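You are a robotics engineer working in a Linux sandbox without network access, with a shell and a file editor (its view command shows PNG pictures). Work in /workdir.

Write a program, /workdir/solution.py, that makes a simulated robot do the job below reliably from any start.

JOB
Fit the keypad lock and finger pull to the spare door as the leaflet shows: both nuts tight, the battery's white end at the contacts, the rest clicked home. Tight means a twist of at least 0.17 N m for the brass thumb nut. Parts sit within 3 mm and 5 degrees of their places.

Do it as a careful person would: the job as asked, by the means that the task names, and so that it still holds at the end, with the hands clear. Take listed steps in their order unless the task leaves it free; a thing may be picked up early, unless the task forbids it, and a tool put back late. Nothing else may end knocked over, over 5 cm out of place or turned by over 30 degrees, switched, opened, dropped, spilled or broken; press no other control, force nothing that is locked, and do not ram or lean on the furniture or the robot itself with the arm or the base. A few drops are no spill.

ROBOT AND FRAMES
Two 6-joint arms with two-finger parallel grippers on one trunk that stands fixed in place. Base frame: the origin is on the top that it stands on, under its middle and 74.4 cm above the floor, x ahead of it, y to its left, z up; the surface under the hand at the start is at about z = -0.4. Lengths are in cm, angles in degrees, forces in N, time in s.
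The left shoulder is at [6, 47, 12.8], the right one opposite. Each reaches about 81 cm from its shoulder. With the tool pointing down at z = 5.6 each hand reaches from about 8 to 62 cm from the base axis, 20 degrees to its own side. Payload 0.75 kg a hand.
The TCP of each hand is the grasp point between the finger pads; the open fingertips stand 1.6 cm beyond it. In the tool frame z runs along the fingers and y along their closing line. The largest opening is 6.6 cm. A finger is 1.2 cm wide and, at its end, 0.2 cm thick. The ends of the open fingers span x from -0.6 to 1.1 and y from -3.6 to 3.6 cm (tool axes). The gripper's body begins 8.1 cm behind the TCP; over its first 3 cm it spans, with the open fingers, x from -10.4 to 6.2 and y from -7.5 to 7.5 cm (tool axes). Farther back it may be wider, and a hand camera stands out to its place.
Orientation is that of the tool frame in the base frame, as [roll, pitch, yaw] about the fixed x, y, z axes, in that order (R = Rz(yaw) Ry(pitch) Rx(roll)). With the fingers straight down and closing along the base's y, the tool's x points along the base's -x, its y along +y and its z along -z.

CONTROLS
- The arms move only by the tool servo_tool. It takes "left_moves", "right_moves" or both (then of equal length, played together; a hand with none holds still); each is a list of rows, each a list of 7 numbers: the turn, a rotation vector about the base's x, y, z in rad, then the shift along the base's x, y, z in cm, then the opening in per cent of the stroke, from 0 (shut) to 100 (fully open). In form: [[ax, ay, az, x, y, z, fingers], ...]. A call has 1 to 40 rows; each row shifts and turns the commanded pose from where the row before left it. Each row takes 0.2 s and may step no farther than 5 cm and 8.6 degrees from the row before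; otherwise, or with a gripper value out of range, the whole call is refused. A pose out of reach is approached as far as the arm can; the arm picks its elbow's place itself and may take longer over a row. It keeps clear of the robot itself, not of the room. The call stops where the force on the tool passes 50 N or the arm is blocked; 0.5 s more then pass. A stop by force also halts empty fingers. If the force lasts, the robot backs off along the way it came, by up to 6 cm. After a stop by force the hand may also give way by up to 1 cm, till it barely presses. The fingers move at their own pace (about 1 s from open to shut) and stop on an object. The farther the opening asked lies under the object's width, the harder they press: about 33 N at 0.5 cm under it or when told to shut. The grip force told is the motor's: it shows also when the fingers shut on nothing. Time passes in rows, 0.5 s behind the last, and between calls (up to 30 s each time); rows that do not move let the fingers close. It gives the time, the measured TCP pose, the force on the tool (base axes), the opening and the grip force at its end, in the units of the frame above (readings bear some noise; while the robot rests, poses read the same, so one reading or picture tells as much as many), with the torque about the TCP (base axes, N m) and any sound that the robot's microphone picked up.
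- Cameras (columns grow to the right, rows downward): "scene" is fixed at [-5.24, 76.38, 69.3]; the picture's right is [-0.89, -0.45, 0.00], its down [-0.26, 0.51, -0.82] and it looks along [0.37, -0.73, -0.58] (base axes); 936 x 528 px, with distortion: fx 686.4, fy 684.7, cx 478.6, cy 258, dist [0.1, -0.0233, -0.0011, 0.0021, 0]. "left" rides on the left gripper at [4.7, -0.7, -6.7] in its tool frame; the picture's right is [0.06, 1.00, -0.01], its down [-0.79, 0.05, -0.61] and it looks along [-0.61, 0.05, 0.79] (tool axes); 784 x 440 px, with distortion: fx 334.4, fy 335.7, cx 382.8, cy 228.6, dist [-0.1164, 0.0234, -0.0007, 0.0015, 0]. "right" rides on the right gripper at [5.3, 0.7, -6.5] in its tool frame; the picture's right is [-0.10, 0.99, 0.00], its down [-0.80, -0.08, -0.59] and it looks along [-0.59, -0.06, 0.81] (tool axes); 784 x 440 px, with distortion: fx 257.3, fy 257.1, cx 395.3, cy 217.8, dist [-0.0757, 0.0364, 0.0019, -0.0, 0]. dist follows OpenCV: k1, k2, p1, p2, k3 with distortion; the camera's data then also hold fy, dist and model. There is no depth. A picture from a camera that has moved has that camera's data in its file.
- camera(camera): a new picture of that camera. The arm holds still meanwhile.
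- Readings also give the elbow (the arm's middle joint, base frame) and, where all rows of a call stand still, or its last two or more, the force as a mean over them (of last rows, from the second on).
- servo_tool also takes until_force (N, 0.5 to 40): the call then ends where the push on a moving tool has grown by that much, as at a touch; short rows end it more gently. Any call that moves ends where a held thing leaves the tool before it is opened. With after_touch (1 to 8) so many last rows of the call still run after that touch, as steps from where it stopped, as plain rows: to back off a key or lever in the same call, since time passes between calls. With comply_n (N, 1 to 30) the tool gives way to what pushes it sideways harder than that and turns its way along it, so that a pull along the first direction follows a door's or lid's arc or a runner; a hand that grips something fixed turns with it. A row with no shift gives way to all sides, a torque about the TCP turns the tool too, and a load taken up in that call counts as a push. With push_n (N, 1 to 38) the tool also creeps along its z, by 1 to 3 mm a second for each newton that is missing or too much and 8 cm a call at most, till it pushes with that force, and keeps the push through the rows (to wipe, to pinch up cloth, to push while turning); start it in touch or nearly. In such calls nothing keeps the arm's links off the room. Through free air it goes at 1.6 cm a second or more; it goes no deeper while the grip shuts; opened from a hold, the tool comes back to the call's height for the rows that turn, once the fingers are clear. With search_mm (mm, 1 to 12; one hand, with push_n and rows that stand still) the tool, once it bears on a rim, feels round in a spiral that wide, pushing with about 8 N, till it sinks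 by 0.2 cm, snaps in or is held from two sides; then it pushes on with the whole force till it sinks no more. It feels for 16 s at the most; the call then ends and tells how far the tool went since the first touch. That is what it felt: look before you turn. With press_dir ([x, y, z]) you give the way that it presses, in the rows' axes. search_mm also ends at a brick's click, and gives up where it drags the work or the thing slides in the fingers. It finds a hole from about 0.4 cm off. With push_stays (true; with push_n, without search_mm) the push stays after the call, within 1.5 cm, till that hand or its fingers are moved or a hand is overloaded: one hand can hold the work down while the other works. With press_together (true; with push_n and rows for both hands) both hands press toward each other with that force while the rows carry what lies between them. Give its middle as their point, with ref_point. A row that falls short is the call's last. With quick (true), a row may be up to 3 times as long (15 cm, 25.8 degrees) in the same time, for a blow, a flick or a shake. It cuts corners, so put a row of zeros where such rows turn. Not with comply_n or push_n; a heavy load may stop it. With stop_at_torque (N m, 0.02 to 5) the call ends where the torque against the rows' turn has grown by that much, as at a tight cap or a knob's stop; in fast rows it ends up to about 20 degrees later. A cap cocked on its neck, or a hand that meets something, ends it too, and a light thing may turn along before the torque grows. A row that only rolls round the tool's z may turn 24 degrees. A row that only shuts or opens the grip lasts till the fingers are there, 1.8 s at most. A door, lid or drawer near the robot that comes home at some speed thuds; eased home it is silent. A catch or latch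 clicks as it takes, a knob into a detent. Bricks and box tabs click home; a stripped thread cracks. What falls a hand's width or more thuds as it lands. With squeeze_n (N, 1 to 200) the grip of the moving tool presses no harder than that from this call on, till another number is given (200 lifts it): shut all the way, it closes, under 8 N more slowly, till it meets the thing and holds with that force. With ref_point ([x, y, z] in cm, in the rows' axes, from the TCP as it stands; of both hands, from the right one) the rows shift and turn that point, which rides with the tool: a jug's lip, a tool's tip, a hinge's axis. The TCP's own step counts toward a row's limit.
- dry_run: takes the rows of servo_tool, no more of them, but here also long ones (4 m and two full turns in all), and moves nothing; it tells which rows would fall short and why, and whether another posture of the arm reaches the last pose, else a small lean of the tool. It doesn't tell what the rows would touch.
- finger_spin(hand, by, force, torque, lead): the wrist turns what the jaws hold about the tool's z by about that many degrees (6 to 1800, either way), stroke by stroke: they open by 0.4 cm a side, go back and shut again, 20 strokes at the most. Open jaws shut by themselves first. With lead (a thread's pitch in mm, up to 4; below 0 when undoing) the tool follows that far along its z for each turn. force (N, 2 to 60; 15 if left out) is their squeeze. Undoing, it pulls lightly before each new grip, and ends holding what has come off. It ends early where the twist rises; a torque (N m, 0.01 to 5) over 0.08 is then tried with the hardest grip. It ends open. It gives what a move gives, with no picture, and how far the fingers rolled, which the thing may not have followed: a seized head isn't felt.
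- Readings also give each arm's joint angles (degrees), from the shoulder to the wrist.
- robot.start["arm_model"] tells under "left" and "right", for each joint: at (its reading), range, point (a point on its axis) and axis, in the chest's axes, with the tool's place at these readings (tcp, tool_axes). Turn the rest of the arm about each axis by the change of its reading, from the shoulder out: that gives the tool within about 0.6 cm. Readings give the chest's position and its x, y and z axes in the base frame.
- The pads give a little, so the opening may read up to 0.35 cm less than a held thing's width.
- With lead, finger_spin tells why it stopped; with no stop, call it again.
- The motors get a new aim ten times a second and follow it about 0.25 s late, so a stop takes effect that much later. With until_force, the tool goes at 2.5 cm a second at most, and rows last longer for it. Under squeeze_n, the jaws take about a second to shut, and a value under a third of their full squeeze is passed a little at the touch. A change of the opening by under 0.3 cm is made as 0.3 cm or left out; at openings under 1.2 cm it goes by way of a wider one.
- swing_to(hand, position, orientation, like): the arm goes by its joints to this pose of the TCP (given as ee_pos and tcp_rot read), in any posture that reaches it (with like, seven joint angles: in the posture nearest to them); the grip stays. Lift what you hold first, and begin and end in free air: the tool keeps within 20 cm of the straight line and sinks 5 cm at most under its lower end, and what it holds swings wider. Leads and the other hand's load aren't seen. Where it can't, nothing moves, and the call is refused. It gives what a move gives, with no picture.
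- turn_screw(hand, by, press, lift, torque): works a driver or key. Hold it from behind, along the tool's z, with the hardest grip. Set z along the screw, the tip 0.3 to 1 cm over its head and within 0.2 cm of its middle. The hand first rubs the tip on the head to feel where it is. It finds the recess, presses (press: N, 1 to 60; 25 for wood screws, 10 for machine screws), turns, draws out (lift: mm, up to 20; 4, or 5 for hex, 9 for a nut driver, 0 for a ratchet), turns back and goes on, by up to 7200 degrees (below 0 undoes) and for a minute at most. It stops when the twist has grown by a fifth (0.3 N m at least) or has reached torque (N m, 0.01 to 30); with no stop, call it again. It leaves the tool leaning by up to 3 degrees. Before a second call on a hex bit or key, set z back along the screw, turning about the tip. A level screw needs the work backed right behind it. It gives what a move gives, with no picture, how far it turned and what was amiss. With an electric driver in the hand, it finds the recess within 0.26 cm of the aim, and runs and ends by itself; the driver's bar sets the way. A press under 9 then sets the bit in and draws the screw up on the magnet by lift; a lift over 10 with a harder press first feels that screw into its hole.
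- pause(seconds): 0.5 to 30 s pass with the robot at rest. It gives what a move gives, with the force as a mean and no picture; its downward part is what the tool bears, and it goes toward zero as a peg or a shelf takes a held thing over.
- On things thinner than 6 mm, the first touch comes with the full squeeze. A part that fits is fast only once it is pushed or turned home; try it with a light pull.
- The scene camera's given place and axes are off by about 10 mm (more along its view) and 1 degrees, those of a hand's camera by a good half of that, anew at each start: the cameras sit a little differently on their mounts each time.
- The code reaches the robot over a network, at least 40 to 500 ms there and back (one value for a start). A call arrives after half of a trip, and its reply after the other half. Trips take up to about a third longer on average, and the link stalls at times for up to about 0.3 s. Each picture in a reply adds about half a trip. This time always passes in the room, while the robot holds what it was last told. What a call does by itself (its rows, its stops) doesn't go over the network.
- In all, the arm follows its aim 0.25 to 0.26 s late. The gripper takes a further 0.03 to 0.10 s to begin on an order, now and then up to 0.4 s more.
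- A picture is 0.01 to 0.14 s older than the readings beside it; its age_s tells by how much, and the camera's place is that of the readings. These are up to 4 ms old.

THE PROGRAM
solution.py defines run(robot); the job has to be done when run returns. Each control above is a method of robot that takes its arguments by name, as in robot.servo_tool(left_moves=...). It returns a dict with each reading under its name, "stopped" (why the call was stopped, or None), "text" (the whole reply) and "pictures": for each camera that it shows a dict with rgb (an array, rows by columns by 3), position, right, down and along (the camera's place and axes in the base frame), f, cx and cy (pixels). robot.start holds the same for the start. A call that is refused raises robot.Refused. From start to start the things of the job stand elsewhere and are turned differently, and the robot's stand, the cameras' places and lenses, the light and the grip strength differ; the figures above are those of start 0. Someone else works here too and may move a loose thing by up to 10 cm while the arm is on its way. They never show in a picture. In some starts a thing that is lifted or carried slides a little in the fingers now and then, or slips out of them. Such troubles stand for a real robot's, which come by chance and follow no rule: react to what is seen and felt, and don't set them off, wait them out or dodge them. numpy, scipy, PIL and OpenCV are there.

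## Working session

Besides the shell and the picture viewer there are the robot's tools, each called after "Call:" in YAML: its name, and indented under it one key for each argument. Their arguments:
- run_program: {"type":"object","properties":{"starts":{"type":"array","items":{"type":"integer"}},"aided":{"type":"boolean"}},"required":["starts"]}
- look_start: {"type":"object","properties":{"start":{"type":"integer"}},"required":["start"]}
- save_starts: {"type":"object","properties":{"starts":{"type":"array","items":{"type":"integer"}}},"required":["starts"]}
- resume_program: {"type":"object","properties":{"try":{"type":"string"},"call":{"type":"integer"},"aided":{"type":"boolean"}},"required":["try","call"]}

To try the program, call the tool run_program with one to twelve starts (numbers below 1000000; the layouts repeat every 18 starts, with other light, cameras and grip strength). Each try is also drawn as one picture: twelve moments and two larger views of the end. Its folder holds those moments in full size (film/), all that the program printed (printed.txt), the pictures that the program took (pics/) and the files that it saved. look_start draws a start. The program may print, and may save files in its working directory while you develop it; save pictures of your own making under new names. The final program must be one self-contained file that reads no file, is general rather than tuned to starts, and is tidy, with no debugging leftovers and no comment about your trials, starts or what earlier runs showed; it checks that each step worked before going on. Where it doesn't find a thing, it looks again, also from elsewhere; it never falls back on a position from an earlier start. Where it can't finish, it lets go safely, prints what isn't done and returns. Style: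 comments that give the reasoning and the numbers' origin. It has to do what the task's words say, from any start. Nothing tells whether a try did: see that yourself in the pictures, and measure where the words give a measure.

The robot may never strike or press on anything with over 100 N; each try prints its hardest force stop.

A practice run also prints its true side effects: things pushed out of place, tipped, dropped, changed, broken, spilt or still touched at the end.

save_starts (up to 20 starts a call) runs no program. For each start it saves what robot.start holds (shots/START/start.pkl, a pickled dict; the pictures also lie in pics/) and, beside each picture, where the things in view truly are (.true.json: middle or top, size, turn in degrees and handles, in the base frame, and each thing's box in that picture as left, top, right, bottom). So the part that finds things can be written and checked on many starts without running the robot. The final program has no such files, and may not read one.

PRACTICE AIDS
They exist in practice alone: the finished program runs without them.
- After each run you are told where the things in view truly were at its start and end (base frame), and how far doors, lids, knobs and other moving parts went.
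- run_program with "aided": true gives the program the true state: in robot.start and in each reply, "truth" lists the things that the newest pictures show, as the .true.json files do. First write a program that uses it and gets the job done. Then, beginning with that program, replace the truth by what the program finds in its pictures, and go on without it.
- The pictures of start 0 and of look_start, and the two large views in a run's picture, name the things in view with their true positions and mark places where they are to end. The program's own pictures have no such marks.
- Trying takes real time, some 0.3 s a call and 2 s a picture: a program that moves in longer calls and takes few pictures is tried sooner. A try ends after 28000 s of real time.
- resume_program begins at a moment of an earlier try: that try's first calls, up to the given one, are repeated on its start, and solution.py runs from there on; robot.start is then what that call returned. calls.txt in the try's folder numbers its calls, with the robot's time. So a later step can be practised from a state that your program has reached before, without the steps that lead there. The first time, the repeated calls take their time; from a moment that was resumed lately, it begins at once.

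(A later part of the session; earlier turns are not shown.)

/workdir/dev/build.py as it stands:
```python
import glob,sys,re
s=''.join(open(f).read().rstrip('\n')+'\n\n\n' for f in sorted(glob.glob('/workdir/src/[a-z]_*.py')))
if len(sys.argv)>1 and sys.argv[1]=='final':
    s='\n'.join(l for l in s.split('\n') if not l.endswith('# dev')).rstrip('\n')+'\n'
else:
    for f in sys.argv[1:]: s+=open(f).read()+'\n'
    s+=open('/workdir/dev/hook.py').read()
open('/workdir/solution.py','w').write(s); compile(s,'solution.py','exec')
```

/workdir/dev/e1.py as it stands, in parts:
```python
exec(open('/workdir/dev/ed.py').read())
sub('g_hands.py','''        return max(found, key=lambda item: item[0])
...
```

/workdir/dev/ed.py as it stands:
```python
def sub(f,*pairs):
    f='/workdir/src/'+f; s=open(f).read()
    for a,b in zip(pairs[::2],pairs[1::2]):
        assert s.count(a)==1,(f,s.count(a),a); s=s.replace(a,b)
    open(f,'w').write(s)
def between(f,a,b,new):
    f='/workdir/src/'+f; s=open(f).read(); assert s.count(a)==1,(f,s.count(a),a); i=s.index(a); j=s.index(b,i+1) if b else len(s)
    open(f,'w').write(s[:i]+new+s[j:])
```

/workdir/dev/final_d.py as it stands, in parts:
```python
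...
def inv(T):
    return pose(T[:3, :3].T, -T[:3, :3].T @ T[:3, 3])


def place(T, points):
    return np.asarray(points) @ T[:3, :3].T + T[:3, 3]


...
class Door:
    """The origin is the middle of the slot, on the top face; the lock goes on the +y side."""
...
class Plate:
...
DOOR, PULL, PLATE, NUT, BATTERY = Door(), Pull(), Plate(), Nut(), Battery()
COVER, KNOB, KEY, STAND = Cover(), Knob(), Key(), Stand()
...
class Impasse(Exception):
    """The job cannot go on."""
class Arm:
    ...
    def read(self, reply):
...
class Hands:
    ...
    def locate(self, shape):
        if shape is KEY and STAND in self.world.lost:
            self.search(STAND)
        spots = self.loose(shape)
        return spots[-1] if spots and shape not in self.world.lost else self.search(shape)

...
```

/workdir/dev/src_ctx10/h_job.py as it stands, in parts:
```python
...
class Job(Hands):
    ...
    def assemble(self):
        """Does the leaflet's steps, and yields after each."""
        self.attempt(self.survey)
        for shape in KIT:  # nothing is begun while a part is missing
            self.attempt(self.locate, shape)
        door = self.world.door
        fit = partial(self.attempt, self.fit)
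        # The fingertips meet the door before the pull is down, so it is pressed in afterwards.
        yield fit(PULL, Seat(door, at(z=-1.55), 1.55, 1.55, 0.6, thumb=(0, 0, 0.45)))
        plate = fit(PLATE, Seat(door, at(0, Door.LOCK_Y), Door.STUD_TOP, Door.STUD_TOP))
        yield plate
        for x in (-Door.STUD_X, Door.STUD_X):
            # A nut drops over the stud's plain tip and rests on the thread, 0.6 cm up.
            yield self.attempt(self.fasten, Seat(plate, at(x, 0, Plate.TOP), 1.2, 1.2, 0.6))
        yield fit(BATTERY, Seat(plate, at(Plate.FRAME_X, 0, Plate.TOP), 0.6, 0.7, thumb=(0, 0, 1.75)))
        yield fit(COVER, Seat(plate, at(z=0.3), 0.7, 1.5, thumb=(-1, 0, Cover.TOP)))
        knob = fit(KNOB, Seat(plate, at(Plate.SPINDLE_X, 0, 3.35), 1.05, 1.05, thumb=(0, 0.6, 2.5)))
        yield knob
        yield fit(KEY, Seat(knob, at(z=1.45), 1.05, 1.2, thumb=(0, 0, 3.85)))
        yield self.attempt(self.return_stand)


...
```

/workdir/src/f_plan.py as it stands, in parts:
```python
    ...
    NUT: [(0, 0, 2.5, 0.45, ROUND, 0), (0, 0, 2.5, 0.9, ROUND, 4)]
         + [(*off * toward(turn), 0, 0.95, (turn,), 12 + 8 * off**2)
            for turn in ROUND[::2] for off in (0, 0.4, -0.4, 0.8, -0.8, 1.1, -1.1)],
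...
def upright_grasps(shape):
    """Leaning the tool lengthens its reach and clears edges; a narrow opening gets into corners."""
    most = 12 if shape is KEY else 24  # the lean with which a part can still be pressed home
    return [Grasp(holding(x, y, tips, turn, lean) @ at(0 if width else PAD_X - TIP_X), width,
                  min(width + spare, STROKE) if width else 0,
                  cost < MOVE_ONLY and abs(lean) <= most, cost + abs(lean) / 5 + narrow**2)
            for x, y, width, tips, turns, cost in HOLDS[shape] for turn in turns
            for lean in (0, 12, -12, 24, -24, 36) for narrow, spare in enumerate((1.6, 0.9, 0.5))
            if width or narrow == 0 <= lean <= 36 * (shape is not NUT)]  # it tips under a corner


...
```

Call:
look_start:
  start: 142

```text
t: 0.0
left_ee_pos: [32.32, 14.16, 22.99]
left_tcp_rot: [178.9, -0.9, 179.7]
left_wrist_force: [-0.1, 0.4, -0.6]
left_moment: [-0.03, -0.05, 0.04]
left_gripper_width: 6.59
left_grip_force: 0.0
left_joint angles: [51.3, 13.3, 0.0, 72.3, 0.1, 95.9, 51.0]
left_elbow: [13.89, 37.1, 40.6]
right_ee_pos: [30.37, -18.09, 28.64]
right_tcp_rot: [-179.1, -0.8, -179.7]
right_wrist_force: [0.6, 0.1, 0.5]
right_moment: [-0.04, 0.01, -0.01]
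right_gripper_width: 6.59
right_grip_force: 0.0
right_joint angles: [49.9, 5.8, 0.0, 71.6, 0.1, 103.9, 49.5]
right_elbow: [11.82, -40.19, 41.99]
chest position: [0.01, -0.0, 12.8]
chest axes: [[1.0, 0.0, 0.0], [0.0, 1.0, 0.0], [0.0, 0.0, 1.0]]
pictures: runs/064_start142/pics/000_scene.png, runs/064_start142/pics/000_right.png, runs/064_start142/pics/000_left.png
```

View /workdir/runs/064_start142/pics/000_left.png

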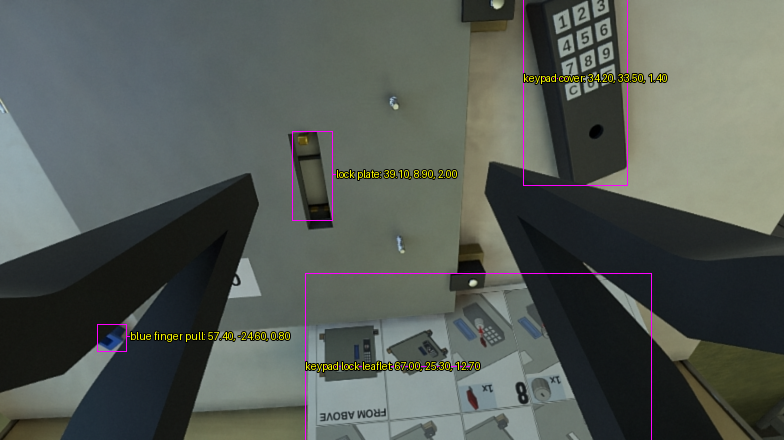

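View /workdir/runs/064_start142/pics/000_scene.png

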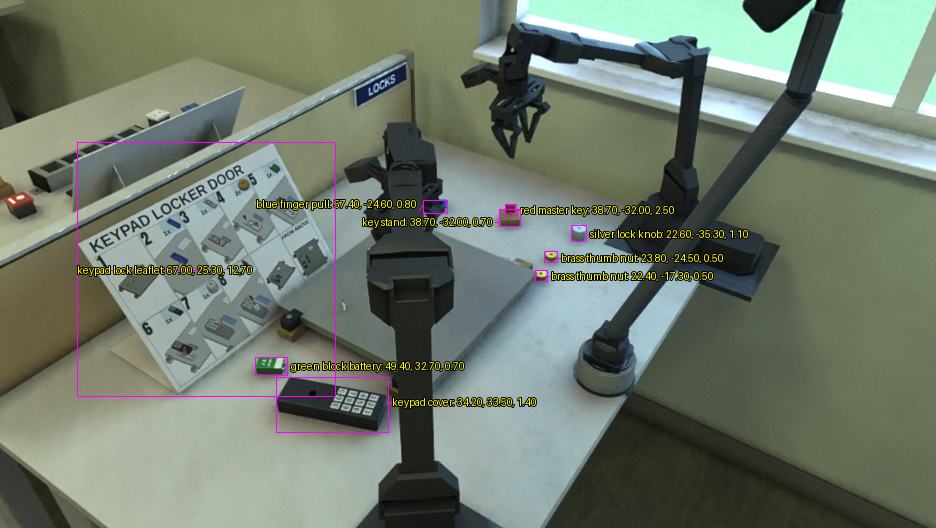

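```bash
cd /workdir; python - <<'E'
exec(open('/workdir/dev/ed.py').read())
sub('f_plan.py',"12 + 8 * off**2","8 + 8 * off**2",
'''    """Leaning the tool lengthens its reach and clears edges; a narrow opening gets into corners."""
    most = 12 if shape is KEY else 24  # the lean with which a part can still be pressed home
''',
'''    """Leaning the tool lengthens its reach and clears edges; a narrow opening gets into corners."""
    most = 12 if shape is KEY else 24  # the lean with which a part can still be pressed home
    dragging = 0 if shape is NUT else 36  # under just a corner of the fingertips, a nut tips up
''',
"narrow == 0 <= lean <= 36 * (shape is not NUT)]  # it tips under a corner","narrow == 0 <= lean <= dragging]")
sub('h_job.py',
"""        door = self.world.door
        fit = partial(self.attempt, self.fit)
""",
"""        door = self.world.door
        spindle = place(inv(door.pose) @ self.locate(PLATE).pose, [Plate.SPINDLE_X, 0, 0])
        if spindle[2] < -1 and all(abs(spindle[:2]) < Door.slot.max(0) + 1):
            raise Impasse("the lock plate lies under the clamped door, with its spindle in the slot")
        fit = partial(self.attempt, self.fit)
""")
E
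python dev/build.py final; awk 'length>105' solution.py; grep -n "LOG\|TRUTH\|# dev\|open(\|_D\." solution.py; python -c "import solution"; cp solution.py dev/final_e.py; diff dev/final_d.py solution.py
```

```text
1256a1257,1260
> def toward(degrees):
>     return np.array([np.cos(degrees * DEG), np.sin(degrees * DEG)])
> 
> 
1269c1273,1275
<     NUT: [(0, 0, 2.5, 0.45, ROUND, 0), (0, 0, 2.5, 0.9, ROUND, 4), (0, 0, 0, 0.95, ROUND[::3], 13)],
---
>     NUT: [(0, 0, 2.5, 0.45, ROUND, 0), (0, 0, 2.5, 0.9, ROUND, 4)]
>          + [(*off * toward(turn), 0, 0.95, (turn,), 8 + 8 * off**2)
>             for turn in ROUND[::2] for off in (0, 0.4, -0.4, 0.8, -0.8, 1.1, -1.1)],
1293a1300
>     dragging = 0 if shape is NUT else 36  # under just a corner of the fingertips, a nut tips up
1299c1306
<             if width or narrow == 0 <= lean]
---
>             if width or narrow == 0 <= lean <= dragging]
1384c1391
<         shift = T[:2, 3] + distance * np.array([np.cos(heading * DEG), np.sin(heading * DEG)])
---
>         shift = T[:2, 3] + distance * toward(heading)
1395a1403,1405
>     # A dragged nut tips up instead of sliding if the fingertips go well ahead of its middle.
>     ahead = (place(T @ grasp.tool, [TIP_X, 0, TIP]) - T[:3, 3])[:2] * (shape is NUT and not grasp.width)
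>     headings = [heading for heading in ROUND if ahead @ toward(heading) < 0.2]
1397c1407
<         ways = list(product(ROUND, turns))
---
>         ways = list(product(headings, turns))
1456c1466
<         toward = unit(SHOULDER[arm.hand] - tool[:3, 3])[:2]
---
>         nearer = unit(SHOULDER[arm.hand] - tool[:3, 3])[:2]
1458,1459c1468,1469
<             if self.world.joints(arm.hand, at(*-0.1 * toward) @ tool) is None:
<                 tool = at(*0.4 * toward) @ tool
---
>             if self.world.joints(arm.hand, at(*-0.1 * nearer) @ tool) is None:
>                 tool = at(*0.4 * nearer) @ tool
2267a2278,2280
>         spindle = place(inv(door.pose) @ self.locate(PLATE).pose, [Plate.SPINDLE_X, 0, 0])
>         if spindle[2] < -1 and all(abs(spindle[:2]) < Door.slot.max(0) + 1):
>             raise Impasse("the lock plate lies under the clamped door, with its spindle in the slot")
```

Call:
run_program:
  starts: [160,161,162,163,164,165]

```text
start 160: the program ran to its end; ended at 501 s after 188 calls; force stops 0; side effects: none; picture: runs/065_start160/film.png
truly, at the start (base frame, cm): lock plate middle [39.1, 8.9, 2.0], turned -90.0 degrees; blue finger pull middle [57.4, -24.6, 0.8], turned -56.0 degrees; brass thumb nut middle [22.4, -17.3, 0.5], turned 133.0 degrees; brass thumb nut middle [23.8, -24.5, 0.5], turned -62.0 degrees; green block battery middle [49.4, 32.7, 0.7], turned 123.0 degrees; keypad cover middle [34.2, 33.5, 1.4], turned 110.0 degrees; silver lock knob middle [22.6, -35.3, 1.1], turned -129.0 degrees; red master key middle [38.7, -32.0, 2.5], turned 125.0 degrees; key stand middle [38.7, -32.0, 0.7], turned -55.0 degrees; keypad lock leaflet middle [67.0, 25.3, 12.7], turned -90.0 degrees
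truly, at the end (base frame, cm): lock plate middle [39.1, 8.9, 2.0], turned -90.0 degrees; blue finger pull middle [57.4, -24.6, 0.8], turned -56.0 degrees; brass thumb nut middle [22.4, -17.3, 0.5], turned 133.0 degrees; brass thumb nut middle [23.8, -24.5, 0.5], turned -62.0 degrees; green block battery middle [49.4, 32.7, 0.7], turned 123.0 degrees; keypad cover middle [34.2, 33.5, 1.4], turned 110.0 degrees; silver lock knob middle [22.6, -35.3, 1.1], turned -129.0 degrees; red master key middle [38.7, -32.0, 2.5], turned 125.0 degrees; key stand middle [38.7, -32.0, 0.7], turned -55.0 degrees
Stopping: the lock plate was not found.
Not done: finger pull, lock plate, near nut, far nut, battery, keypad cover, knob, key, key stand back in its place.

start 161: the program ran to its end; ended at 1600 s after 975 calls; force stops 0; side effects: none; picture: runs/065_start161/film.png
truly, at the start (base frame, cm): lock plate middle [20.5, 22.0, 2.2], turned -84.0 degrees; blue finger pull middle [49.2, -24.0, 1.0], turned 83.0 degrees; brass thumb nut middle [28.1, -29.1, 0.7], turned 39.0 degrees; brass thumb nut middle [21.4, -27.1, 0.7], turned -126.0 degrees; green block battery middle [33.3, 18.7, 0.9], turned -1.0 degrees; keypad cover middle [15.8, 35.2, 1.5], turned -63.0 degrees; silver lock knob middle [32.8, -25.0, 1.2], turned 148.0 degrees; red master key middle [41.8, -42.1, 2.6], turned 110.0 degrees; keypad lock leaflet middle [59.5, 28.0, 13.0], turned -75.0 degrees; key stand middle [41.8, -42.1, 0.9], turned -70.0 degrees
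truly, at the end (base frame, cm): lock plate middle [31.1, 9.6, 6.0], turned -76.0 degrees; blue finger pull middle [32.9, 2.2, 3.3], turned 104.0 degrees; keypad cover middle [31.1, 9.6, 5.6], turned -76.0 degrees; silver lock knob middle [27.8, 8.7, 8.4], turned 105.0 degrees; red master key middle [27.9, 8.7, 10.6], turned 104.0 degrees; key stand middle [42.0, -42.0, 0.9], turned -70.0 degrees; keypad lock leaflet middle [59.5, 28.0, 13.0], turned -75.0 degrees
The lock and the pull are fitted.

start 162: the program ran to its end; ended at 1724 s after 992 calls; force stops 0; side effects: none; picture: runs/065_start162/film.png
truly, at the start (base frame, cm): lock plate middle [16.9, 31.3, 1.8], turned -61.0 degrees; blue finger pull middle [64.1, -20.5, 0.6], turned -114.0 degrees; brass thumb nut middle [43.7, -30.5, 0.3], turned -1.0 degrees; brass thumb nut middle [33.1, 27.3, 0.3], turned -107.0 degrees; green block battery middle [33.2, -35.2, 0.5], turned -122.0 degrees; keypad cover middle [2.9, 12.4, 1.2], turned 103.0 degrees; silver lock knob middle [21.4, -27.4, 0.9], turned -69.0 degrees; red master key middle [45.3, -37.5, 2.3], turned -71.0 degrees; key stand middle [45.3, -37.5, 0.5], turned -67.0 degrees
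truly, at the end (base frame, cm): lock plate middle [33.1, 8.5, 5.6], turned -76.0 degrees; blue finger pull middle [34.8, 1.3, 2.9], turned -76.0 degrees; keypad cover middle [33.1, 8.5, 5.3], turned -76.0 degrees; silver lock knob middle [29.8, 7.7, 8.1], turned -76.0 degrees; red master key middle [29.8, 7.7, 10.2], turned -76.0 degrees; key stand middle [45.3, -37.4, 0.5], turned -67.0 degrees; keypad lock leaflet middle [58.6, 32.6, 13.1], turned -75.0 degrees
The lock and the pull are fitted.

start 163: the program ran to its end; ended at 1913 s after 1102 calls; force stops 0; side effects: none; picture: runs/065_start163/film.png
truly, at the start (base frame, cm): lock plate middle [37.4, 15.1, 1.5], turned 105.0 degrees; blue finger pull middle [53.2, -31.8, 0.3], turned -78.0 degrees; brass thumb nut middle [9.6, -24.1, 0.0], turned 8.0 degrees; brass thumb nut middle [28.8, -26.9, 0.0], turned 20.0 degrees; green block battery middle [39.2, 26.5, 0.2], turned -137.0 degrees; keypad cover middle [8.2, 29.9, 0.9], turned 130.0 degrees; silver lock knob middle [14.4, -26.9, 0.6], turned -179.0 degrees; red master key middle [22.3, -43.3, 2.0], turned 77.0 degrees; keypad lock leaflet middle [66.3, 22.7, 13.6], turned -91.0 degrees; key stand middle [22.3, -43.3, 0.2], turned -103.0 degrees
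truly, at the end (base frame, cm): lock plate middle [36.5, 7.1, 5.3], turned -91.0 degrees; blue finger pull middle [36.3, -0.4, 2.7], turned -91.0 degrees; keypad cover middle [36.5, 7.1, 5.0], turned -91.0 degrees; silver lock knob middle [33.1, 7.2, 7.8], turned -92.0 degrees; red master key middle [33.1, 7.2, 9.9], turned 88.0 degrees; key stand middle [22.4, -43.4, 0.2], turned -103.0 degrees
Trying again: the right arm cannot reach [29.  8.  7.].
Trying again: the right arm cannot reach [30.  7.  8.].
A catch has let go.
The lock and the pull are fitted.

start 164: the program ran to its end; ended at 399 s after 153 calls; force stops 0; side effects: none; picture: runs/065_start164/film.png
truly, at the start (base frame, cm): lock plate middle [34.3, 3.2, 1.7], turned -45.0 degrees; blue finger pull middle [38.6, -36.8, 0.5], turned -64.0 degrees; brass thumb nut middle [6.8, -15.1, 0.2], turned -98.0 degrees; brass thumb nut middle [10.3, -22.0, 0.2], turned 147.0 degrees; green block battery middle [22.0, -36.9, 0.4], turned 81.0 degrees; keypad cover middle [36.5, 23.8, 1.1], turned -47.0 degrees; silver lock knob middle [52.6, 23.1, 0.8], turned 144.0 degrees; red master key middle [12.1, -34.8, 2.2], turned 63.0 degrees; key stand middle [12.1, -34.8, 0.4], turned -117.0 degrees; keypad lock leaflet middle [64.9, 5.2, 13.2], turned -107.0 degrees
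truly, at the end (base frame, cm): lock plate middle [34.3, 3.2, 1.7], turned -45.0 degrees; blue finger pull middle [38.6, -36.8, 0.5], turned -64.0 degrees; brass thumb nut middle [6.8, -15.1, 0.2], turned -98.0 degrees; brass thumb nut middle [10.3, -22.0, 0.2], turned 147.0 degrees; green block battery middle [22.0, -36.9, 0.4], turned 81.0 degrees; keypad cover middle [36.5, 23.8, 1.1], turned -47.0 degrees; silver lock knob middle [52.6, 23.1, 0.8], turned 144.0 degrees; red master key middle [12.1, -34.8, 2.2], turned 63.0 degrees; key stand middle [12.1, -34.8, 0.4], turned -117.0 degrees
Stopping: the lock plate was not found.
Not done: finger pull, lock plate, near nut, far nut, battery, keypad cover, knob, key, key stand back in its place.

start 165: the program ran to its end; ended at 1654 s after 942 calls; force stops 0; side effects: none; picture: runs/065_start165/film.png
truly, at the start (base frame, cm): lock plate middle [30.3, 18.4, 1.4], turned -112.0 degrees; blue finger pull middle [36.1, -23.2, 0.2], turned 36.0 degrees; brass thumb nut middle [38.4, 29.9, -0.1], turned 31.0 degrees; brass thumb nut middle [20.6, -29.5, -0.1], turned -79.0 degrees; green block battery middle [12.3, -27.8, 0.1], turned 99.0 degrees; keypad cover middle [20.9, 30.9, 0.7], turned -100.0 degrees; silver lock knob middle [27.4, -23.2, 0.4], turned 105.0 degrees; red master key middle [22.5, -39.5, 1.8], turned 85.0 degrees; keypad lock leaflet middle [61.6, 16.9, 12.2], turned -88.0 degrees; key stand middle [22.5, -39.5, 0.1], turned -95.0 degrees
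truly, at the end (base frame, cm): lock plate middle [32.0, 12.0, 5.2], turned -90.0 degrees; blue finger pull middle [32.0, 4.6, 2.5], turned -90.0 degrees; keypad cover middle [32.0, 12.0, 4.8], turned -90.0 degrees; silver lock knob middle [28.6, 12.0, 7.7], turned 90.0 degrees; red master key middle [28.6, 12.0, 9.8], turned 90.0 degrees; key stand middle [22.4, -39.4, 0.1], turned -94.0 degrees; keypad lock leaflet middle [61.6, 16.9, 12.2], turned -88.0 degrees
The lock and the pull are fitted.
```

```bash
cd /workdir; cat dev/under.py; python dev/under.py 065 "{161:(31.1,9.6,6.0,-76),162:(33.1,8.5,5.6,-76),163:(36.5,7.1,5.3,-91),165:(32.0,12.0,5.2,-90)}"; df -h /workdir | tail -1
```

```text
# the last open-handed look at the fitted battery, for each start of a run
import cv2,sys,glob,json,numpy as np
run=sys.argv[1]; P=eval(sys.argv[2]); L=[]
for s,(x,y,z,t) in P.items():
    fs=sorted(glob.glob(f'/workdir/runs/{run}_start{s}/pics/*.png'),key=lambda f:int(f.split('/')[-1].split('_')[0]))
    a=np.radians(t+90); d=np.array([np.cos(a),np.sin(a),0]); c=np.array([x,y,z-0.5]); cand=[]
    for f in fs:
        if 'scene' in f: continue
        j=json.load(open(f[:-3]+'json')); R=np.array([j['right'],j['down'],j['along']]); 
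        p=(np.array([c-7.5*d,c+2*d,c+7.5*d])-j['position'])@R.T
        if p[:,2].min()<3 or np.linalg.norm(p[1])>26: continue
        uv=p[:,:2]/p[:,2:]*j['f']+[j['cx'],j['cy']]
        if uv.min()<0 or uv[:,0].max()>784 or uv[:,1].max()>440: continue
        im=cv2.imread(f); u,v=uv[1].astype(int); w=im[max(v-25,0):v+25,max(u-25,0):u+25].astype(int)
        g=((w[...,1]>w[...,2]*1.4)&(w[...,1]>w[...,0]*1.1)&(w[...,1]>35)).sum()
        if g>250: cand.append((np.linalg.norm(p[1]),f,uv))
    _,f,uv=max(cand[-3:],key=lambda c:c[0]); im=cv2.imread(f); m=(uv[0]+uv[2])/2; e=uv[2]-uv[0]
    M=cv2.getRotationMatrix2D(tuple(m),np.degrees(np.arctan2(e[1],e[0])),330/np.linalg.norm(e)); M[:,2]+=np.array([215,90])-m
    o=cv2.warpAffine(im,M,(430,180),flags=cv2.INTER_CUBIC); cv2.putText(o,str(s),(2,18),0,.6,(0,255,255),2); L.append(o)
while len(L)%3: L.append(L[0]*0)
cv2.imwrite('/workdir/dev/m.jpg',np.vstack([np.hstack(L[i:i+3]) for i in range(0,len(L),3)]))
/dev/vda        252G  2.8G   79G   4% /
```

View /workdir/dev/m.jpg

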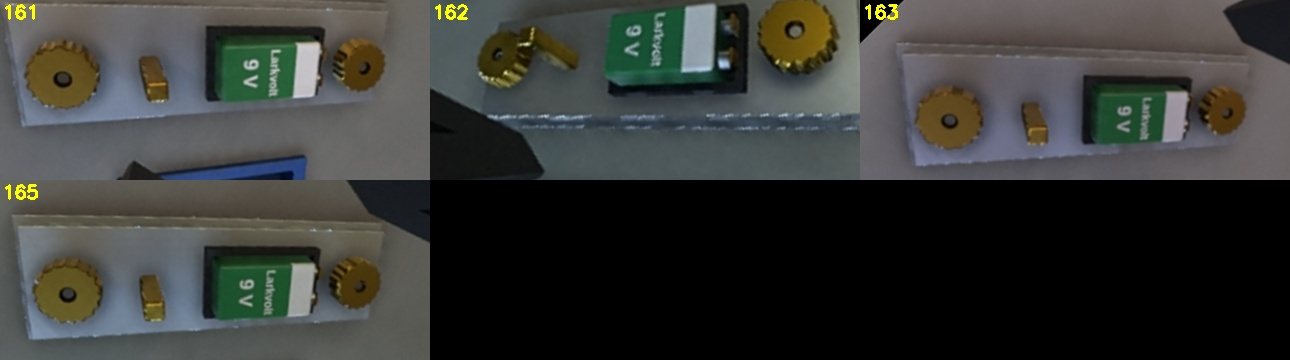

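Call:
run_program:
  starts: [166,167,168,169,170,171,172,173,174,175,176,177]

```text
start 166: the program ran to its end; ended at 1813 s after 976 calls; force stops 0; side effects: none; picture: runs/066_start166/film.png
truly, at the start (base frame, cm): lock plate middle [3.3, 30.0, 1.3], turned 71.0 degrees; blue finger pull middle [33.8, -32.7, 0.1], turned -142.0 degrees; brass thumb nut middle [16.9, -26.1, -0.2], turned -14.0 degrees; brass thumb nut middle [33.4, -18.4, -0.2], turned -9.0 degrees; green block battery middle [42.5, 33.7, -0.1], turned -15.0 degrees; keypad cover middle [31.4, 49.0, 0.6], turned 30.0 degrees; silver lock knob middle [12.1, -12.8, 0.3], turned -113.0 degrees; red master key middle [20.8, -31.8, 1.7], turned 97.0 degrees; keypad lock leaflet middle [60.2, 32.0, 11.8], turned -87.0 degrees; key stand middle [20.8, -31.8, 0.0], turned -83.0 degrees
truly, at the end (base frame, cm): lock plate middle [30.1, 14.6, 5.1], turned -84.0 degrees; blue finger pull middle [30.9, 7.1, 2.4], turned -84.0 degrees; keypad cover middle [30.1, 14.6, 4.7], turned -84.0 degrees; silver lock knob middle [26.8, 14.2, 7.5], turned -83.0 degrees; red master key middle [26.8, 14.2, 9.6], turned 96.0 degrees; key stand middle [20.7, -31.8, 0.0], turned -83.0 degrees; keypad lock leaflet middle [60.2, 32.0, 11.8], turned -87.0 degrees
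The lock and the pull are fitted.

start 167: the program ran to its end; ended at 1713 s after 951 calls; force stops 0; side effects: none; picture: runs/066_start167/film.png
truly, at the start (base frame, cm): lock plate middle [30.2, 33.4, 1.4], turned -141.0 degrees; blue finger pull middle [48.2, -17.2, 0.2], turned -115.0 degrees; brass thumb nut middle [17.9, -18.0, -0.1], turned 38.0 degrees; brass thumb nut middle [16.9, -8.5, -0.1], turned -40.0 degrees; green block battery middle [46.6, 35.1, 0.1], turned 117.0 degrees; keypad cover middle [30.0, 50.5, 0.8], turned 80.0 degrees; silver lock knob middle [37.5, -32.7, 0.5], turned -139.0 degrees; red master key middle [31.4, -27.0, 1.9], turned 102.0 degrees; key stand middle [31.4, -27.0, 0.1], turned -78.0 degrees; keypad lock leaflet middle [64.3, 29.7, 13.3], turned -85.0 degrees
truly, at the end (base frame, cm): lock plate middle [36.4, 18.4, 5.2], turned -85.0 degrees; blue finger pull middle [37.0, 10.9, 2.5], turned 95.0 degrees; keypad cover middle [36.4, 18.4, 4.9], turned -85.0 degrees; silver lock knob middle [33.0, 18.1, 7.7], turned -85.0 degrees; red master key middle [33.0, 18.1, 9.8], turned 95.0 degrees; key stand middle [31.5, -26.7, 0.1], turned -77.0 degrees; keypad lock leaflet middle [64.3, 29.7, 13.3], turned -85.0 degrees
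The lock and the pull are fitted.

start 168: the program ran to its end; ended at 1559 s after 871 calls; force stops 0; side effects: none; picture: runs/066_start168/film.png
truly, at the start (base frame, cm): lock plate middle [35.5, 7.6, 1.5], turned 130.0 degrees; blue finger pull middle [35.5, -50.4, 0.3], turned -7.0 degrees; brass thumb nut middle [4.6, -18.4, 0.0], turned 93.0 degrees; brass thumb nut middle [15.5, -29.5, 0.0], turned 38.0 degrees; green block battery middle [55.1, 12.1, 0.2], turned 16.0 degrees; keypad cover middle [40.5, 27.6, 0.9], turned 26.0 degrees; silver lock knob middle [20.0, -45.3, 0.6], turned -48.0 degrees; red master key middle [28.8, -40.3, 2.0], turned 90.0 degrees; key stand middle [28.8, -40.3, 0.2], turned -90.0 degrees; keypad lock leaflet middle [67.8, -2.3, 12.8], turned -100.0 degrees
truly, at the end (base frame, cm): lock plate middle [37.1, 0.7, 5.3], turned -97.0 degrees; blue finger pull middle [35.9, -6.8, 2.6], turned -98.0 degrees; keypad cover middle [37.1, 0.7, 5.0], turned -98.0 degrees; silver lock knob middle [33.7, 1.1, 7.8], turned 82.0 degrees; red master key middle [33.7, 1.1, 9.9], turned 82.0 degrees; key stand middle [28.2, -40.4, 0.2], turned -90.0 degrees
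The lock and the pull are fitted.

start 169: the program ran to its end; ended at 1891 s after 918 calls; force stops 0; side effects: none; picture: runs/066_start169/film.png
truly, at the start (base frame, cm): lock plate middle [38.8, 14.2, 2.2], turned 41.0 degrees; blue finger pull middle [33.0, -32.0, 1.0], turned -144.0 degrees; brass thumb nut middle [4.6, -19.3, 0.7], turned -79.0 degrees; brass thumb nut middle [14.9, -33.7, 0.7], turned 77.0 degrees; green block battery middle [25.8, -41.9, 0.9], turned -27.0 degrees; keypad cover middle [33.3, 36.1, 1.6], turned -39.0 degrees; silver lock knob middle [46.3, 30.9, 1.3], turned 122.0 degrees; red master key middle [41.8, -43.0, 2.7], turned 92.0 degrees; keypad lock leaflet middle [65.1, 17.3, 13.2], turned -90.0 degrees; key stand middle [41.8, -43.0, 0.9], turned -88.0 degrees
truly, at the end (base frame, cm): lock plate middle [35.9, 3.0, 6.0], turned -92.0 degrees; blue finger pull middle [35.5, -4.4, 3.3], turned -92.0 degrees; keypad cover middle [35.9, 3.0, 5.7], turned -93.0 degrees; silver lock knob middle [32.5, 3.2, 8.5], turned 87.0 degrees; red master key middle [32.6, 3.2, 10.6], turned 87.0 degrees; key stand middle [41.2, -43.0, 0.9], turned -88.0 degrees
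A catch has let go.
The lock and the pull are fitted.

start 170: the program ran to its end; ended at 2156 s after 1065 calls; force stops 0; side effects: none; picture: runs/066_start170/film.png
truly, at the start (base frame, cm): lock plate middle [39.3, 25.0, 2.2], turned -101.0 degrees; blue finger pull middle [32.2, -25.1, 1.0], turned -91.0 degrees; brass thumb nut middle [2.2, -17.8, 0.7], turned 104.0 degrees; brass thumb nut middle [14.0, -25.9, 0.7], turned 22.0 degrees; green block battery middle [11.7, -15.0, 0.8], turned 0.0 degrees; keypad cover middle [19.9, 30.3, 1.5], turned -35.0 degrees; silver lock knob middle [51.0, 33.6, 1.2], turned 10.0 degrees; red master key middle [32.5, -40.7, 2.6], turned 91.0 degrees; key stand middle [32.5, -40.7, 0.9], turned -94.0 degrees; keypad lock leaflet middle [70.5, 13.5, 13.6], turned -97.0 degrees
truly, at the end (base frame, cm): lock plate middle [37.7, 8.7, 6.0], turned -97.0 degrees; blue finger pull middle [36.8, 1.3, 3.3], turned 83.0 degrees; keypad cover middle [37.7, 8.7, 5.6], turned -97.0 degrees; silver lock knob middle [34.3, 9.1, 8.4], turned -97.0 degrees; red master key middle [34.4, 9.1, 10.5], turned 83.0 degrees; key stand middle [32.7, -40.4, 0.9], turned -93.0 degrees
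Trying again: the right arm cannot reach [31. 10.  9.].
Trying again: the right arm cannot reach [31. 10.  9.].
Trying again: the thumb nut is not under the hand.
The lock and the pull are fitted.

start 171: the program ran to its end; ended at 1936 s after 906 calls; force stops 0; side effects: none; picture: runs/066_start171/film.png
truly, at the start (base frame, cm): lock plate middle [36.9, 7.3, 2.2], turned 155.0 degrees; blue finger pull middle [40.6, -43.1, 1.0], turned 153.0 degrees; brass thumb nut middle [58.1, 14.5, 0.7], turned -59.0 degrees; brass thumb nut middle [9.2, -26.3, 0.7], turned 114.0 degrees; green block battery middle [29.3, -29.1, 0.9], turned -30.0 degrees; keypad cover middle [27.9, 27.4, 1.5], turned -103.0 degrees; silver lock knob middle [19.2, -46.7, 1.2], turned 23.0 degrees; red master key middle [29.1, -40.3, 2.6], turned 121.0 degrees; key stand middle [29.1, -40.3, 0.9], turned -61.0 degrees
truly, at the end (base frame, cm): lock plate middle [39.1, 2.5, 6.0], turned -98.0 degrees; blue finger pull middle [37.9, -4.9, 3.3], turned 82.0 degrees; keypad cover middle [39.1, 2.5, 5.6], turned -98.0 degrees; silver lock knob middle [35.7, 3.0, 8.5], turned 82.0 degrees; red master key middle [35.7, 2.9, 10.6], turned -98.0 degrees; key stand middle [28.5, -40.6, 0.9], turned -60.0 degrees
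The lock and the pull are fitted.

start 172: the program ran to its end; ended at 1623 s after 907 calls; force stops 0; side effects: none; picture: runs/066_start172/film.png
truly, at the start (base frame, cm): lock plate middle [27.5, 20.3, 1.5], turned -132.0 degrees; blue finger pull middle [39.8, -27.7, 0.3], turned 129.0 degrees; brass thumb nut middle [15.1, -14.8, 0.0], turned 157.0 degrees; brass thumb nut middle [27.2, -29.5, 0.0], turned -110.0 degrees; green block battery middle [42.1, 18.5, 0.2], turned 0.0 degrees; keypad cover middle [24.7, 33.6, 0.8], turned 79.0 degrees; silver lock knob middle [16.2, -0.2, 0.5], turned 119.0 degrees; red master key middle [34.1, -38.6, 1.9], turned 107.0 degrees; keypad lock leaflet middle [62.2, 19.4, 12.5], turned -72.0 degrees; key stand middle [34.1, -38.6, 0.2], turned -73.0 degrees
truly, at the end (base frame, cm): lock plate middle [36.7, 8.3, 5.3], turned -87.0 degrees; blue finger pull middle [37.0, 0.8, 2.6], turned 93.0 degrees; keypad cover middle [36.7, 8.3, 4.9], turned -87.0 degrees; silver lock knob middle [33.3, 8.1, 7.8], turned 92.0 degrees; red master key middle [33.4, 8.1, 9.9], turned 92.0 degrees; key stand middle [34.1, -38.6, 0.2], turned -73.0 degrees; keypad lock leaflet middle [62.2, 19.4, 12.5], turned -72.0 degrees
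The lock and the pull are fitted.

start 173: the program ran to its end; ended at 1898 s after 944 calls; force stops 0; side effects: none; picture: runs/066_start173/film.png
truly, at the start (base frame, cm): lock plate middle [27.4, 23.8, 1.9], turned -117.0 degrees; blue finger pull middle [30.9, -26.3, 0.7], turned -53.0 degrees; brass thumb nut middle [21.8, -34.9, 0.4], turned -30.0 degrees; brass thumb nut middle [16.8, -36.7, 0.4], turned 158.0 degrees; green block battery middle [47.9, 22.1, 0.6], turned 99.0 degrees; keypad cover middle [42.6, 31.4, 1.3], turned -105.0 degrees; silver lock knob middle [10.3, -17.2, 1.0], turned -107.0 degrees; red master key middle [35.3, -39.4, 2.4], turned 109.0 degrees; key stand middle [35.3, -39.4, 0.6], turned -65.0 degrees; keypad lock leaflet middle [68.0, 24.0, 12.4], turned -91.0 degrees
truly, at the end (base frame, cm): lock plate middle [37.0, 8.1, 5.7], turned -90.0 degrees; blue finger pull middle [37.0, 0.7, 3.0], turned -90.0 degrees; keypad cover middle [37.0, 8.1, 5.4], turned -90.0 degrees; silver lock knob middle [33.6, 8.1, 8.2], turned -90.0 degrees; red master key middle [33.6, 8.1, 10.3], turned 90.0 degrees; key stand middle [35.4, -39.4, 0.6], turned -65.0 degrees
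Trying again: the battery is not under the hand.
The lock and the pull are fitted.

start 174: the program ran to its end; ended at 1749 s after 1066 calls; force stops 0; side effects: none; picture: runs/066_start174/film.png
truly, at the start (base frame, cm): lock plate middle [33.6, 28.5, 1.4], turned 11.0 degrees; blue finger pull middle [51.1, -24.3, 0.2], turned 56.0 degrees; brass thumb nut middle [9.7, -13.9, -0.1], turned 49.0 degrees; brass thumb nut middle [35.7, -26.8, -0.1], turned 147.0 degrees; green block battery middle [33.9, -16.7, 0.1], turned -23.0 degrees; keypad cover middle [40.5, 51.6, 0.7], turned -62.0 degrees; silver lock knob middle [45.8, 32.6, 0.4], turned 163.0 degrees; red master key middle [23.4, -32.1, 1.8], turned 132.0 degrees; keypad lock leaflet middle [65.5, 16.6, 13.4], turned -87.0 degrees; key stand middle [23.4, -32.1, 0.1], turned -48.0 degrees
truly, at the end (base frame, cm): lock plate middle [36.0, 17.7, 5.2], turned -86.0 degrees; blue finger pull middle [36.7, 10.2, 2.5], turned -85.0 degrees; keypad cover middle [36.0, 17.7, 4.8], turned -86.0 degrees; silver lock knob middle [32.6, 17.5, 7.7], turned 94.0 degrees; red master key middle [32.7, 17.5, 9.8], turned 93.0 degrees; key stand middle [23.4, -32.0, 0.1], turned -48.0 degrees
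Trying again: the finger pull is not under the hand.
The lock and the pull are fitted.

start 175: the program ran to its end; ended at 2140 s after 1055 calls; force stops 0; side effects: none; picture: runs/066_start175/film.png
truly, at the start (base frame, cm): lock plate middle [35.0, 24.1, 1.6], turned 22.0 degrees; blue finger pull middle [40.4, -38.3, 0.4], turned 22.0 degrees; brass thumb nut middle [20.2, -19.4, 0.1], turned 154.0 degrees; brass thumb nut middle [35.5, -31.2, 0.1], turned 25.0 degrees; green block battery middle [36.3, -22.7, 0.2], turned 166.0 degrees; keypad cover middle [43.1, 44.0, 0.9], turned -147.0 degrees; silver lock knob middle [53.6, 23.2, 0.6], turned -125.0 degrees; red master key middle [26.8, -40.6, 2.0], turned 72.0 degrees; key stand middle [26.8, -40.6, 0.3], turned -108.0 degrees; keypad lock leaflet middle [72.2, 10.0, 13.3], turned -98.0 degrees
truly, at the end (base frame, cm): lock plate middle [41.2, 10.5, 5.4], turned -97.0 degrees; blue finger pull middle [40.2, 3.0, 2.7], turned -97.0 degrees; keypad cover middle [41.2, 10.5, 5.0], turned -97.0 degrees; silver lock knob middle [37.8, 11.0, 7.8], turned -97.0 degrees; red master key middle [37.8, 11.0, 9.9], turned 83.0 degrees; key stand middle [27.0, -40.6, 0.3], turned -108.0 degrees
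The lock and the pull are fitted.

start 176: the program ran to its end; ended at 2335 s after 1234 calls; force stops 0; side effects: none; picture: runs/066_start176/film.png
truly, at the start (base frame, cm): lock plate middle [37.9, 25.7, 2.1], turned 152.0 degrees; blue finger pull middle [37.7, -27.4, 0.9], turned -32.0 degrees; brass thumb nut middle [29.7, -38.5, 0.6], turned -154.0 degrees; brass thumb nut middle [16.1, -27.0, 0.6], turned 180.0 degrees; green block battery middle [26.6, -26.9, 0.8], turned -171.0 degrees; keypad cover middle [17.0, 33.3, 1.5], turned 95.0 degrees; silver lock knob middle [47.5, 25.4, 1.2], turned -78.0 degrees; red master key middle [42.8, -40.7, 2.6], turned 46.0 degrees; key stand middle [42.8, -40.7, 0.8], turned -134.0 degrees; keypad lock leaflet middle [69.3, 18.9, 13.7], turned -91.0 degrees
truly, at the end (base frame, cm): lock plate middle [37.8, 14.1, 5.9], turned -92.0 degrees; blue finger pull middle [37.5, 6.6, 3.2], turned 88.0 degrees; keypad cover middle [37.8, 14.1, 5.6], turned -93.0 degrees; silver lock knob middle [34.4, 14.3, 8.4], turned -92.0 degrees; red master key middle [34.4, 14.3, 10.5], turned 88.0 degrees; key stand middle [42.9, -40.9, 0.8], turned -134.0 degrees
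Trying again: the thumb nut has slipped.
Trying again: the keypad cover has slipped.
The lock and the pull are fitted.

start 177: the program ran to its end; ended at 1659 s after 998 calls; force stops 0; side effects: none; picture: runs/066_start177/film.png
truly, at the start (base frame, cm): lock plate middle [45.9, 44.1, 1.5], turned 177.0 degrees; blue finger pull middle [35.7, -27.6, 0.3], turned 76.0 degrees; brass thumb nut middle [13.7, -16.3, 0.0], turned 178.0 degrees; brass thumb nut middle [48.4, 27.4, 0.0], turned 25.0 degrees; green block battery middle [33.7, -36.6, 0.2], turned -154.0 degrees; keypad cover middle [36.8, 17.3, 0.9], turned -90.0 degrees; silver lock knob middle [38.5, -40.2, 0.6], turned 146.0 degrees; red master key middle [44.2, -44.1, 2.0], turned 120.0 degrees; key stand middle [44.2, -44.1, 0.2], turned -60.0 degrees; keypad lock leaflet middle [67.3, 9.9, 12.7], turned -89.0 degrees
truly, at the end (base frame, cm): lock plate middle [38.1, 7.8, 5.3], turned -91.0 degrees; blue finger pull middle [37.9, 0.2, 2.6], turned 89.0 degrees; keypad cover middle [38.1, 7.8, 5.0], turned -91.0 degrees; silver lock knob middle [34.7, 7.9, 7.8], turned -92.0 degrees; red master key middle [34.7, 7.9, 9.9], turned 88.0 degrees; key stand middle [44.3, -44.2, 0.2], turned -60.0 degrees
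The lock and the pull are fitted.
```

```bash
cd /workdir; python dev/under.py 066 "{166:(30.1,14.6,5.1,-84),167:(36.4,18.4,5.2,-85),168:(37.1,0.7,5.3,-97),169:(35.9,3.0,6.0,-92),170:(37.7,8.7,6.0,-97),171:(39.1,2.5,6.0,-98),172:(36.7,8.3,5.3,-87),173:(37.0,8.1,5.7,-90),174:(36.0,17.7,5.2,-86),175:(41.2,10.5,5.4,-97),176:(37.8,14.1,5.9,-92),177:(38.1,7.8,5.3,-91)}"
python - <<'E'
import numpy as np
np.set_printoptions(precision=2,suppress=True,linewidth=200)
E={161:(-76,(31.1,9.6,6.0),(32.9,2.2,3.3),(31.1,9.6,5.6),(27.8,8.7,8.4),(27.9,8.7,10.6)),
162:(-76,(33.1,8.5,5.6),(34.8,1.3,2.9),(33.1,8.5,5.3),(29.8,7.7,8.1),(29.8,7.7,10.2)),
163:(-91,(36.5,7.1,5.3),(36.3,-0.4,2.7),(36.5,7.1,5.0),(33.1,7.2,7.8),(33.1,7.2,9.9)),
165:(-90,(32,12,5.2),(32,4.6,2.5),(32,12,4.8),(28.6,12,7.7),(28.6,12,9.8)),
166:(-84,(30.1,14.6,5.1),(30.9,7.1,2.4),(30.1,14.6,4.7),(26.8,14.2,7.5),(26.8,14.2,9.6)),
167:(-85,(36.4,18.4,5.2),(37,10.9,2.5),(36.4,18.4,4.9),(33,18.1,7.7),(33,18.1,9.8)),
168:(-97.5,(37.1,.7,5.3),(35.9,-6.8,2.6),(37.1,.7,5.0),(33.7,1.1,7.8),(33.7,1.1,9.9)),
169:(-92.5,(35.9,3,6),(35.5,-4.4,3.3),(35.9,3,5.7),(32.5,3.2,8.5),(32.6,3.2,10.6)),
170:(-97,(37.7,8.7,6),(36.8,1.3,3.3),(37.7,8.7,5.6),(34.3,9.1,8.4),(34.4,9.1,10.5)),
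171:(-98,(39.1,2.5,6),(37.9,-4.9,3.3),(39.1,2.5,5.6),(35.7,3,8.5),(35.7,2.9,10.6)),
172:(-87,(36.7,8.3,5.3),(37,.8,2.6),(36.7,8.3,4.9),(33.3,8.1,7.8),(33.4,8.1,9.9)),
173:(-90,(37,8.1,5.7),(37,.7,3),(37,8.1,5.4),(33.6,8.1,8.2),(33.6,8.1,10.3)),
174:(-86,(36,17.7,5.2),(36.7,10.2,2.5),(36,17.7,4.8),(32.6,17.5,7.7),(32.7,17.5,9.8)),
175:(-97,(41.2,10.5,5.4),(40.2,3,2.7),(41.2,10.5,5),(37.8,11,7.8),(37.8,11,9.9)),
176:(-92,(37.8,14.1,5.9),(37.5,6.6,3.2),(37.8,14.1,5.6),(34.4,14.3,8.4),(34.4,14.3,10.5)),
177:(-91,(38.1,7.8,5.3),(37.9,.2,2.6),(38.1,7.8,5),(34.7,7.9,7.8),(34.7,7.9,9.9))}
A=[]
for s,(t,p,*o) in E.items():
    a=np.radians(t+90); R=np.array([[np.cos(a),-np.sin(a),0],[np.sin(a),np.cos(a),0],[0,0,1]]); A.append((np.array(o)-p)@R)
A=np.array(A); print('pull, cover, knob, key relative to plate: median\n',np.median(A,0),'\nlargest deviation\n',abs(A-np.median(A,0)).max(0))
E
cmp solution.py dev/final_e.py && cmp solution.py runs/066_start177/solution.py && echo same; grep -n -i "start [0-9]\|trial\|layout\|earlier run\|practice\|debug\|TODO" solution.py; python -m pyflakes solution.py 2>&1 | head
```

```text
pull, cover, knob, key relative to plate: median
 [[-0.06 -7.51 -2.7 ]
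 [ 0.    0.   -0.35]
 [-3.41  0.01  2.5 ]
 [-3.4   0.    4.6 ]] 
largest deviation
 [[0.24 0.11 0.1 ]
 [0.   0.   0.05]
 [0.08 0.09 0.1 ]
 [0.09 0.1  0.1 ]]
same
python3.13: No module named pyflakes
```

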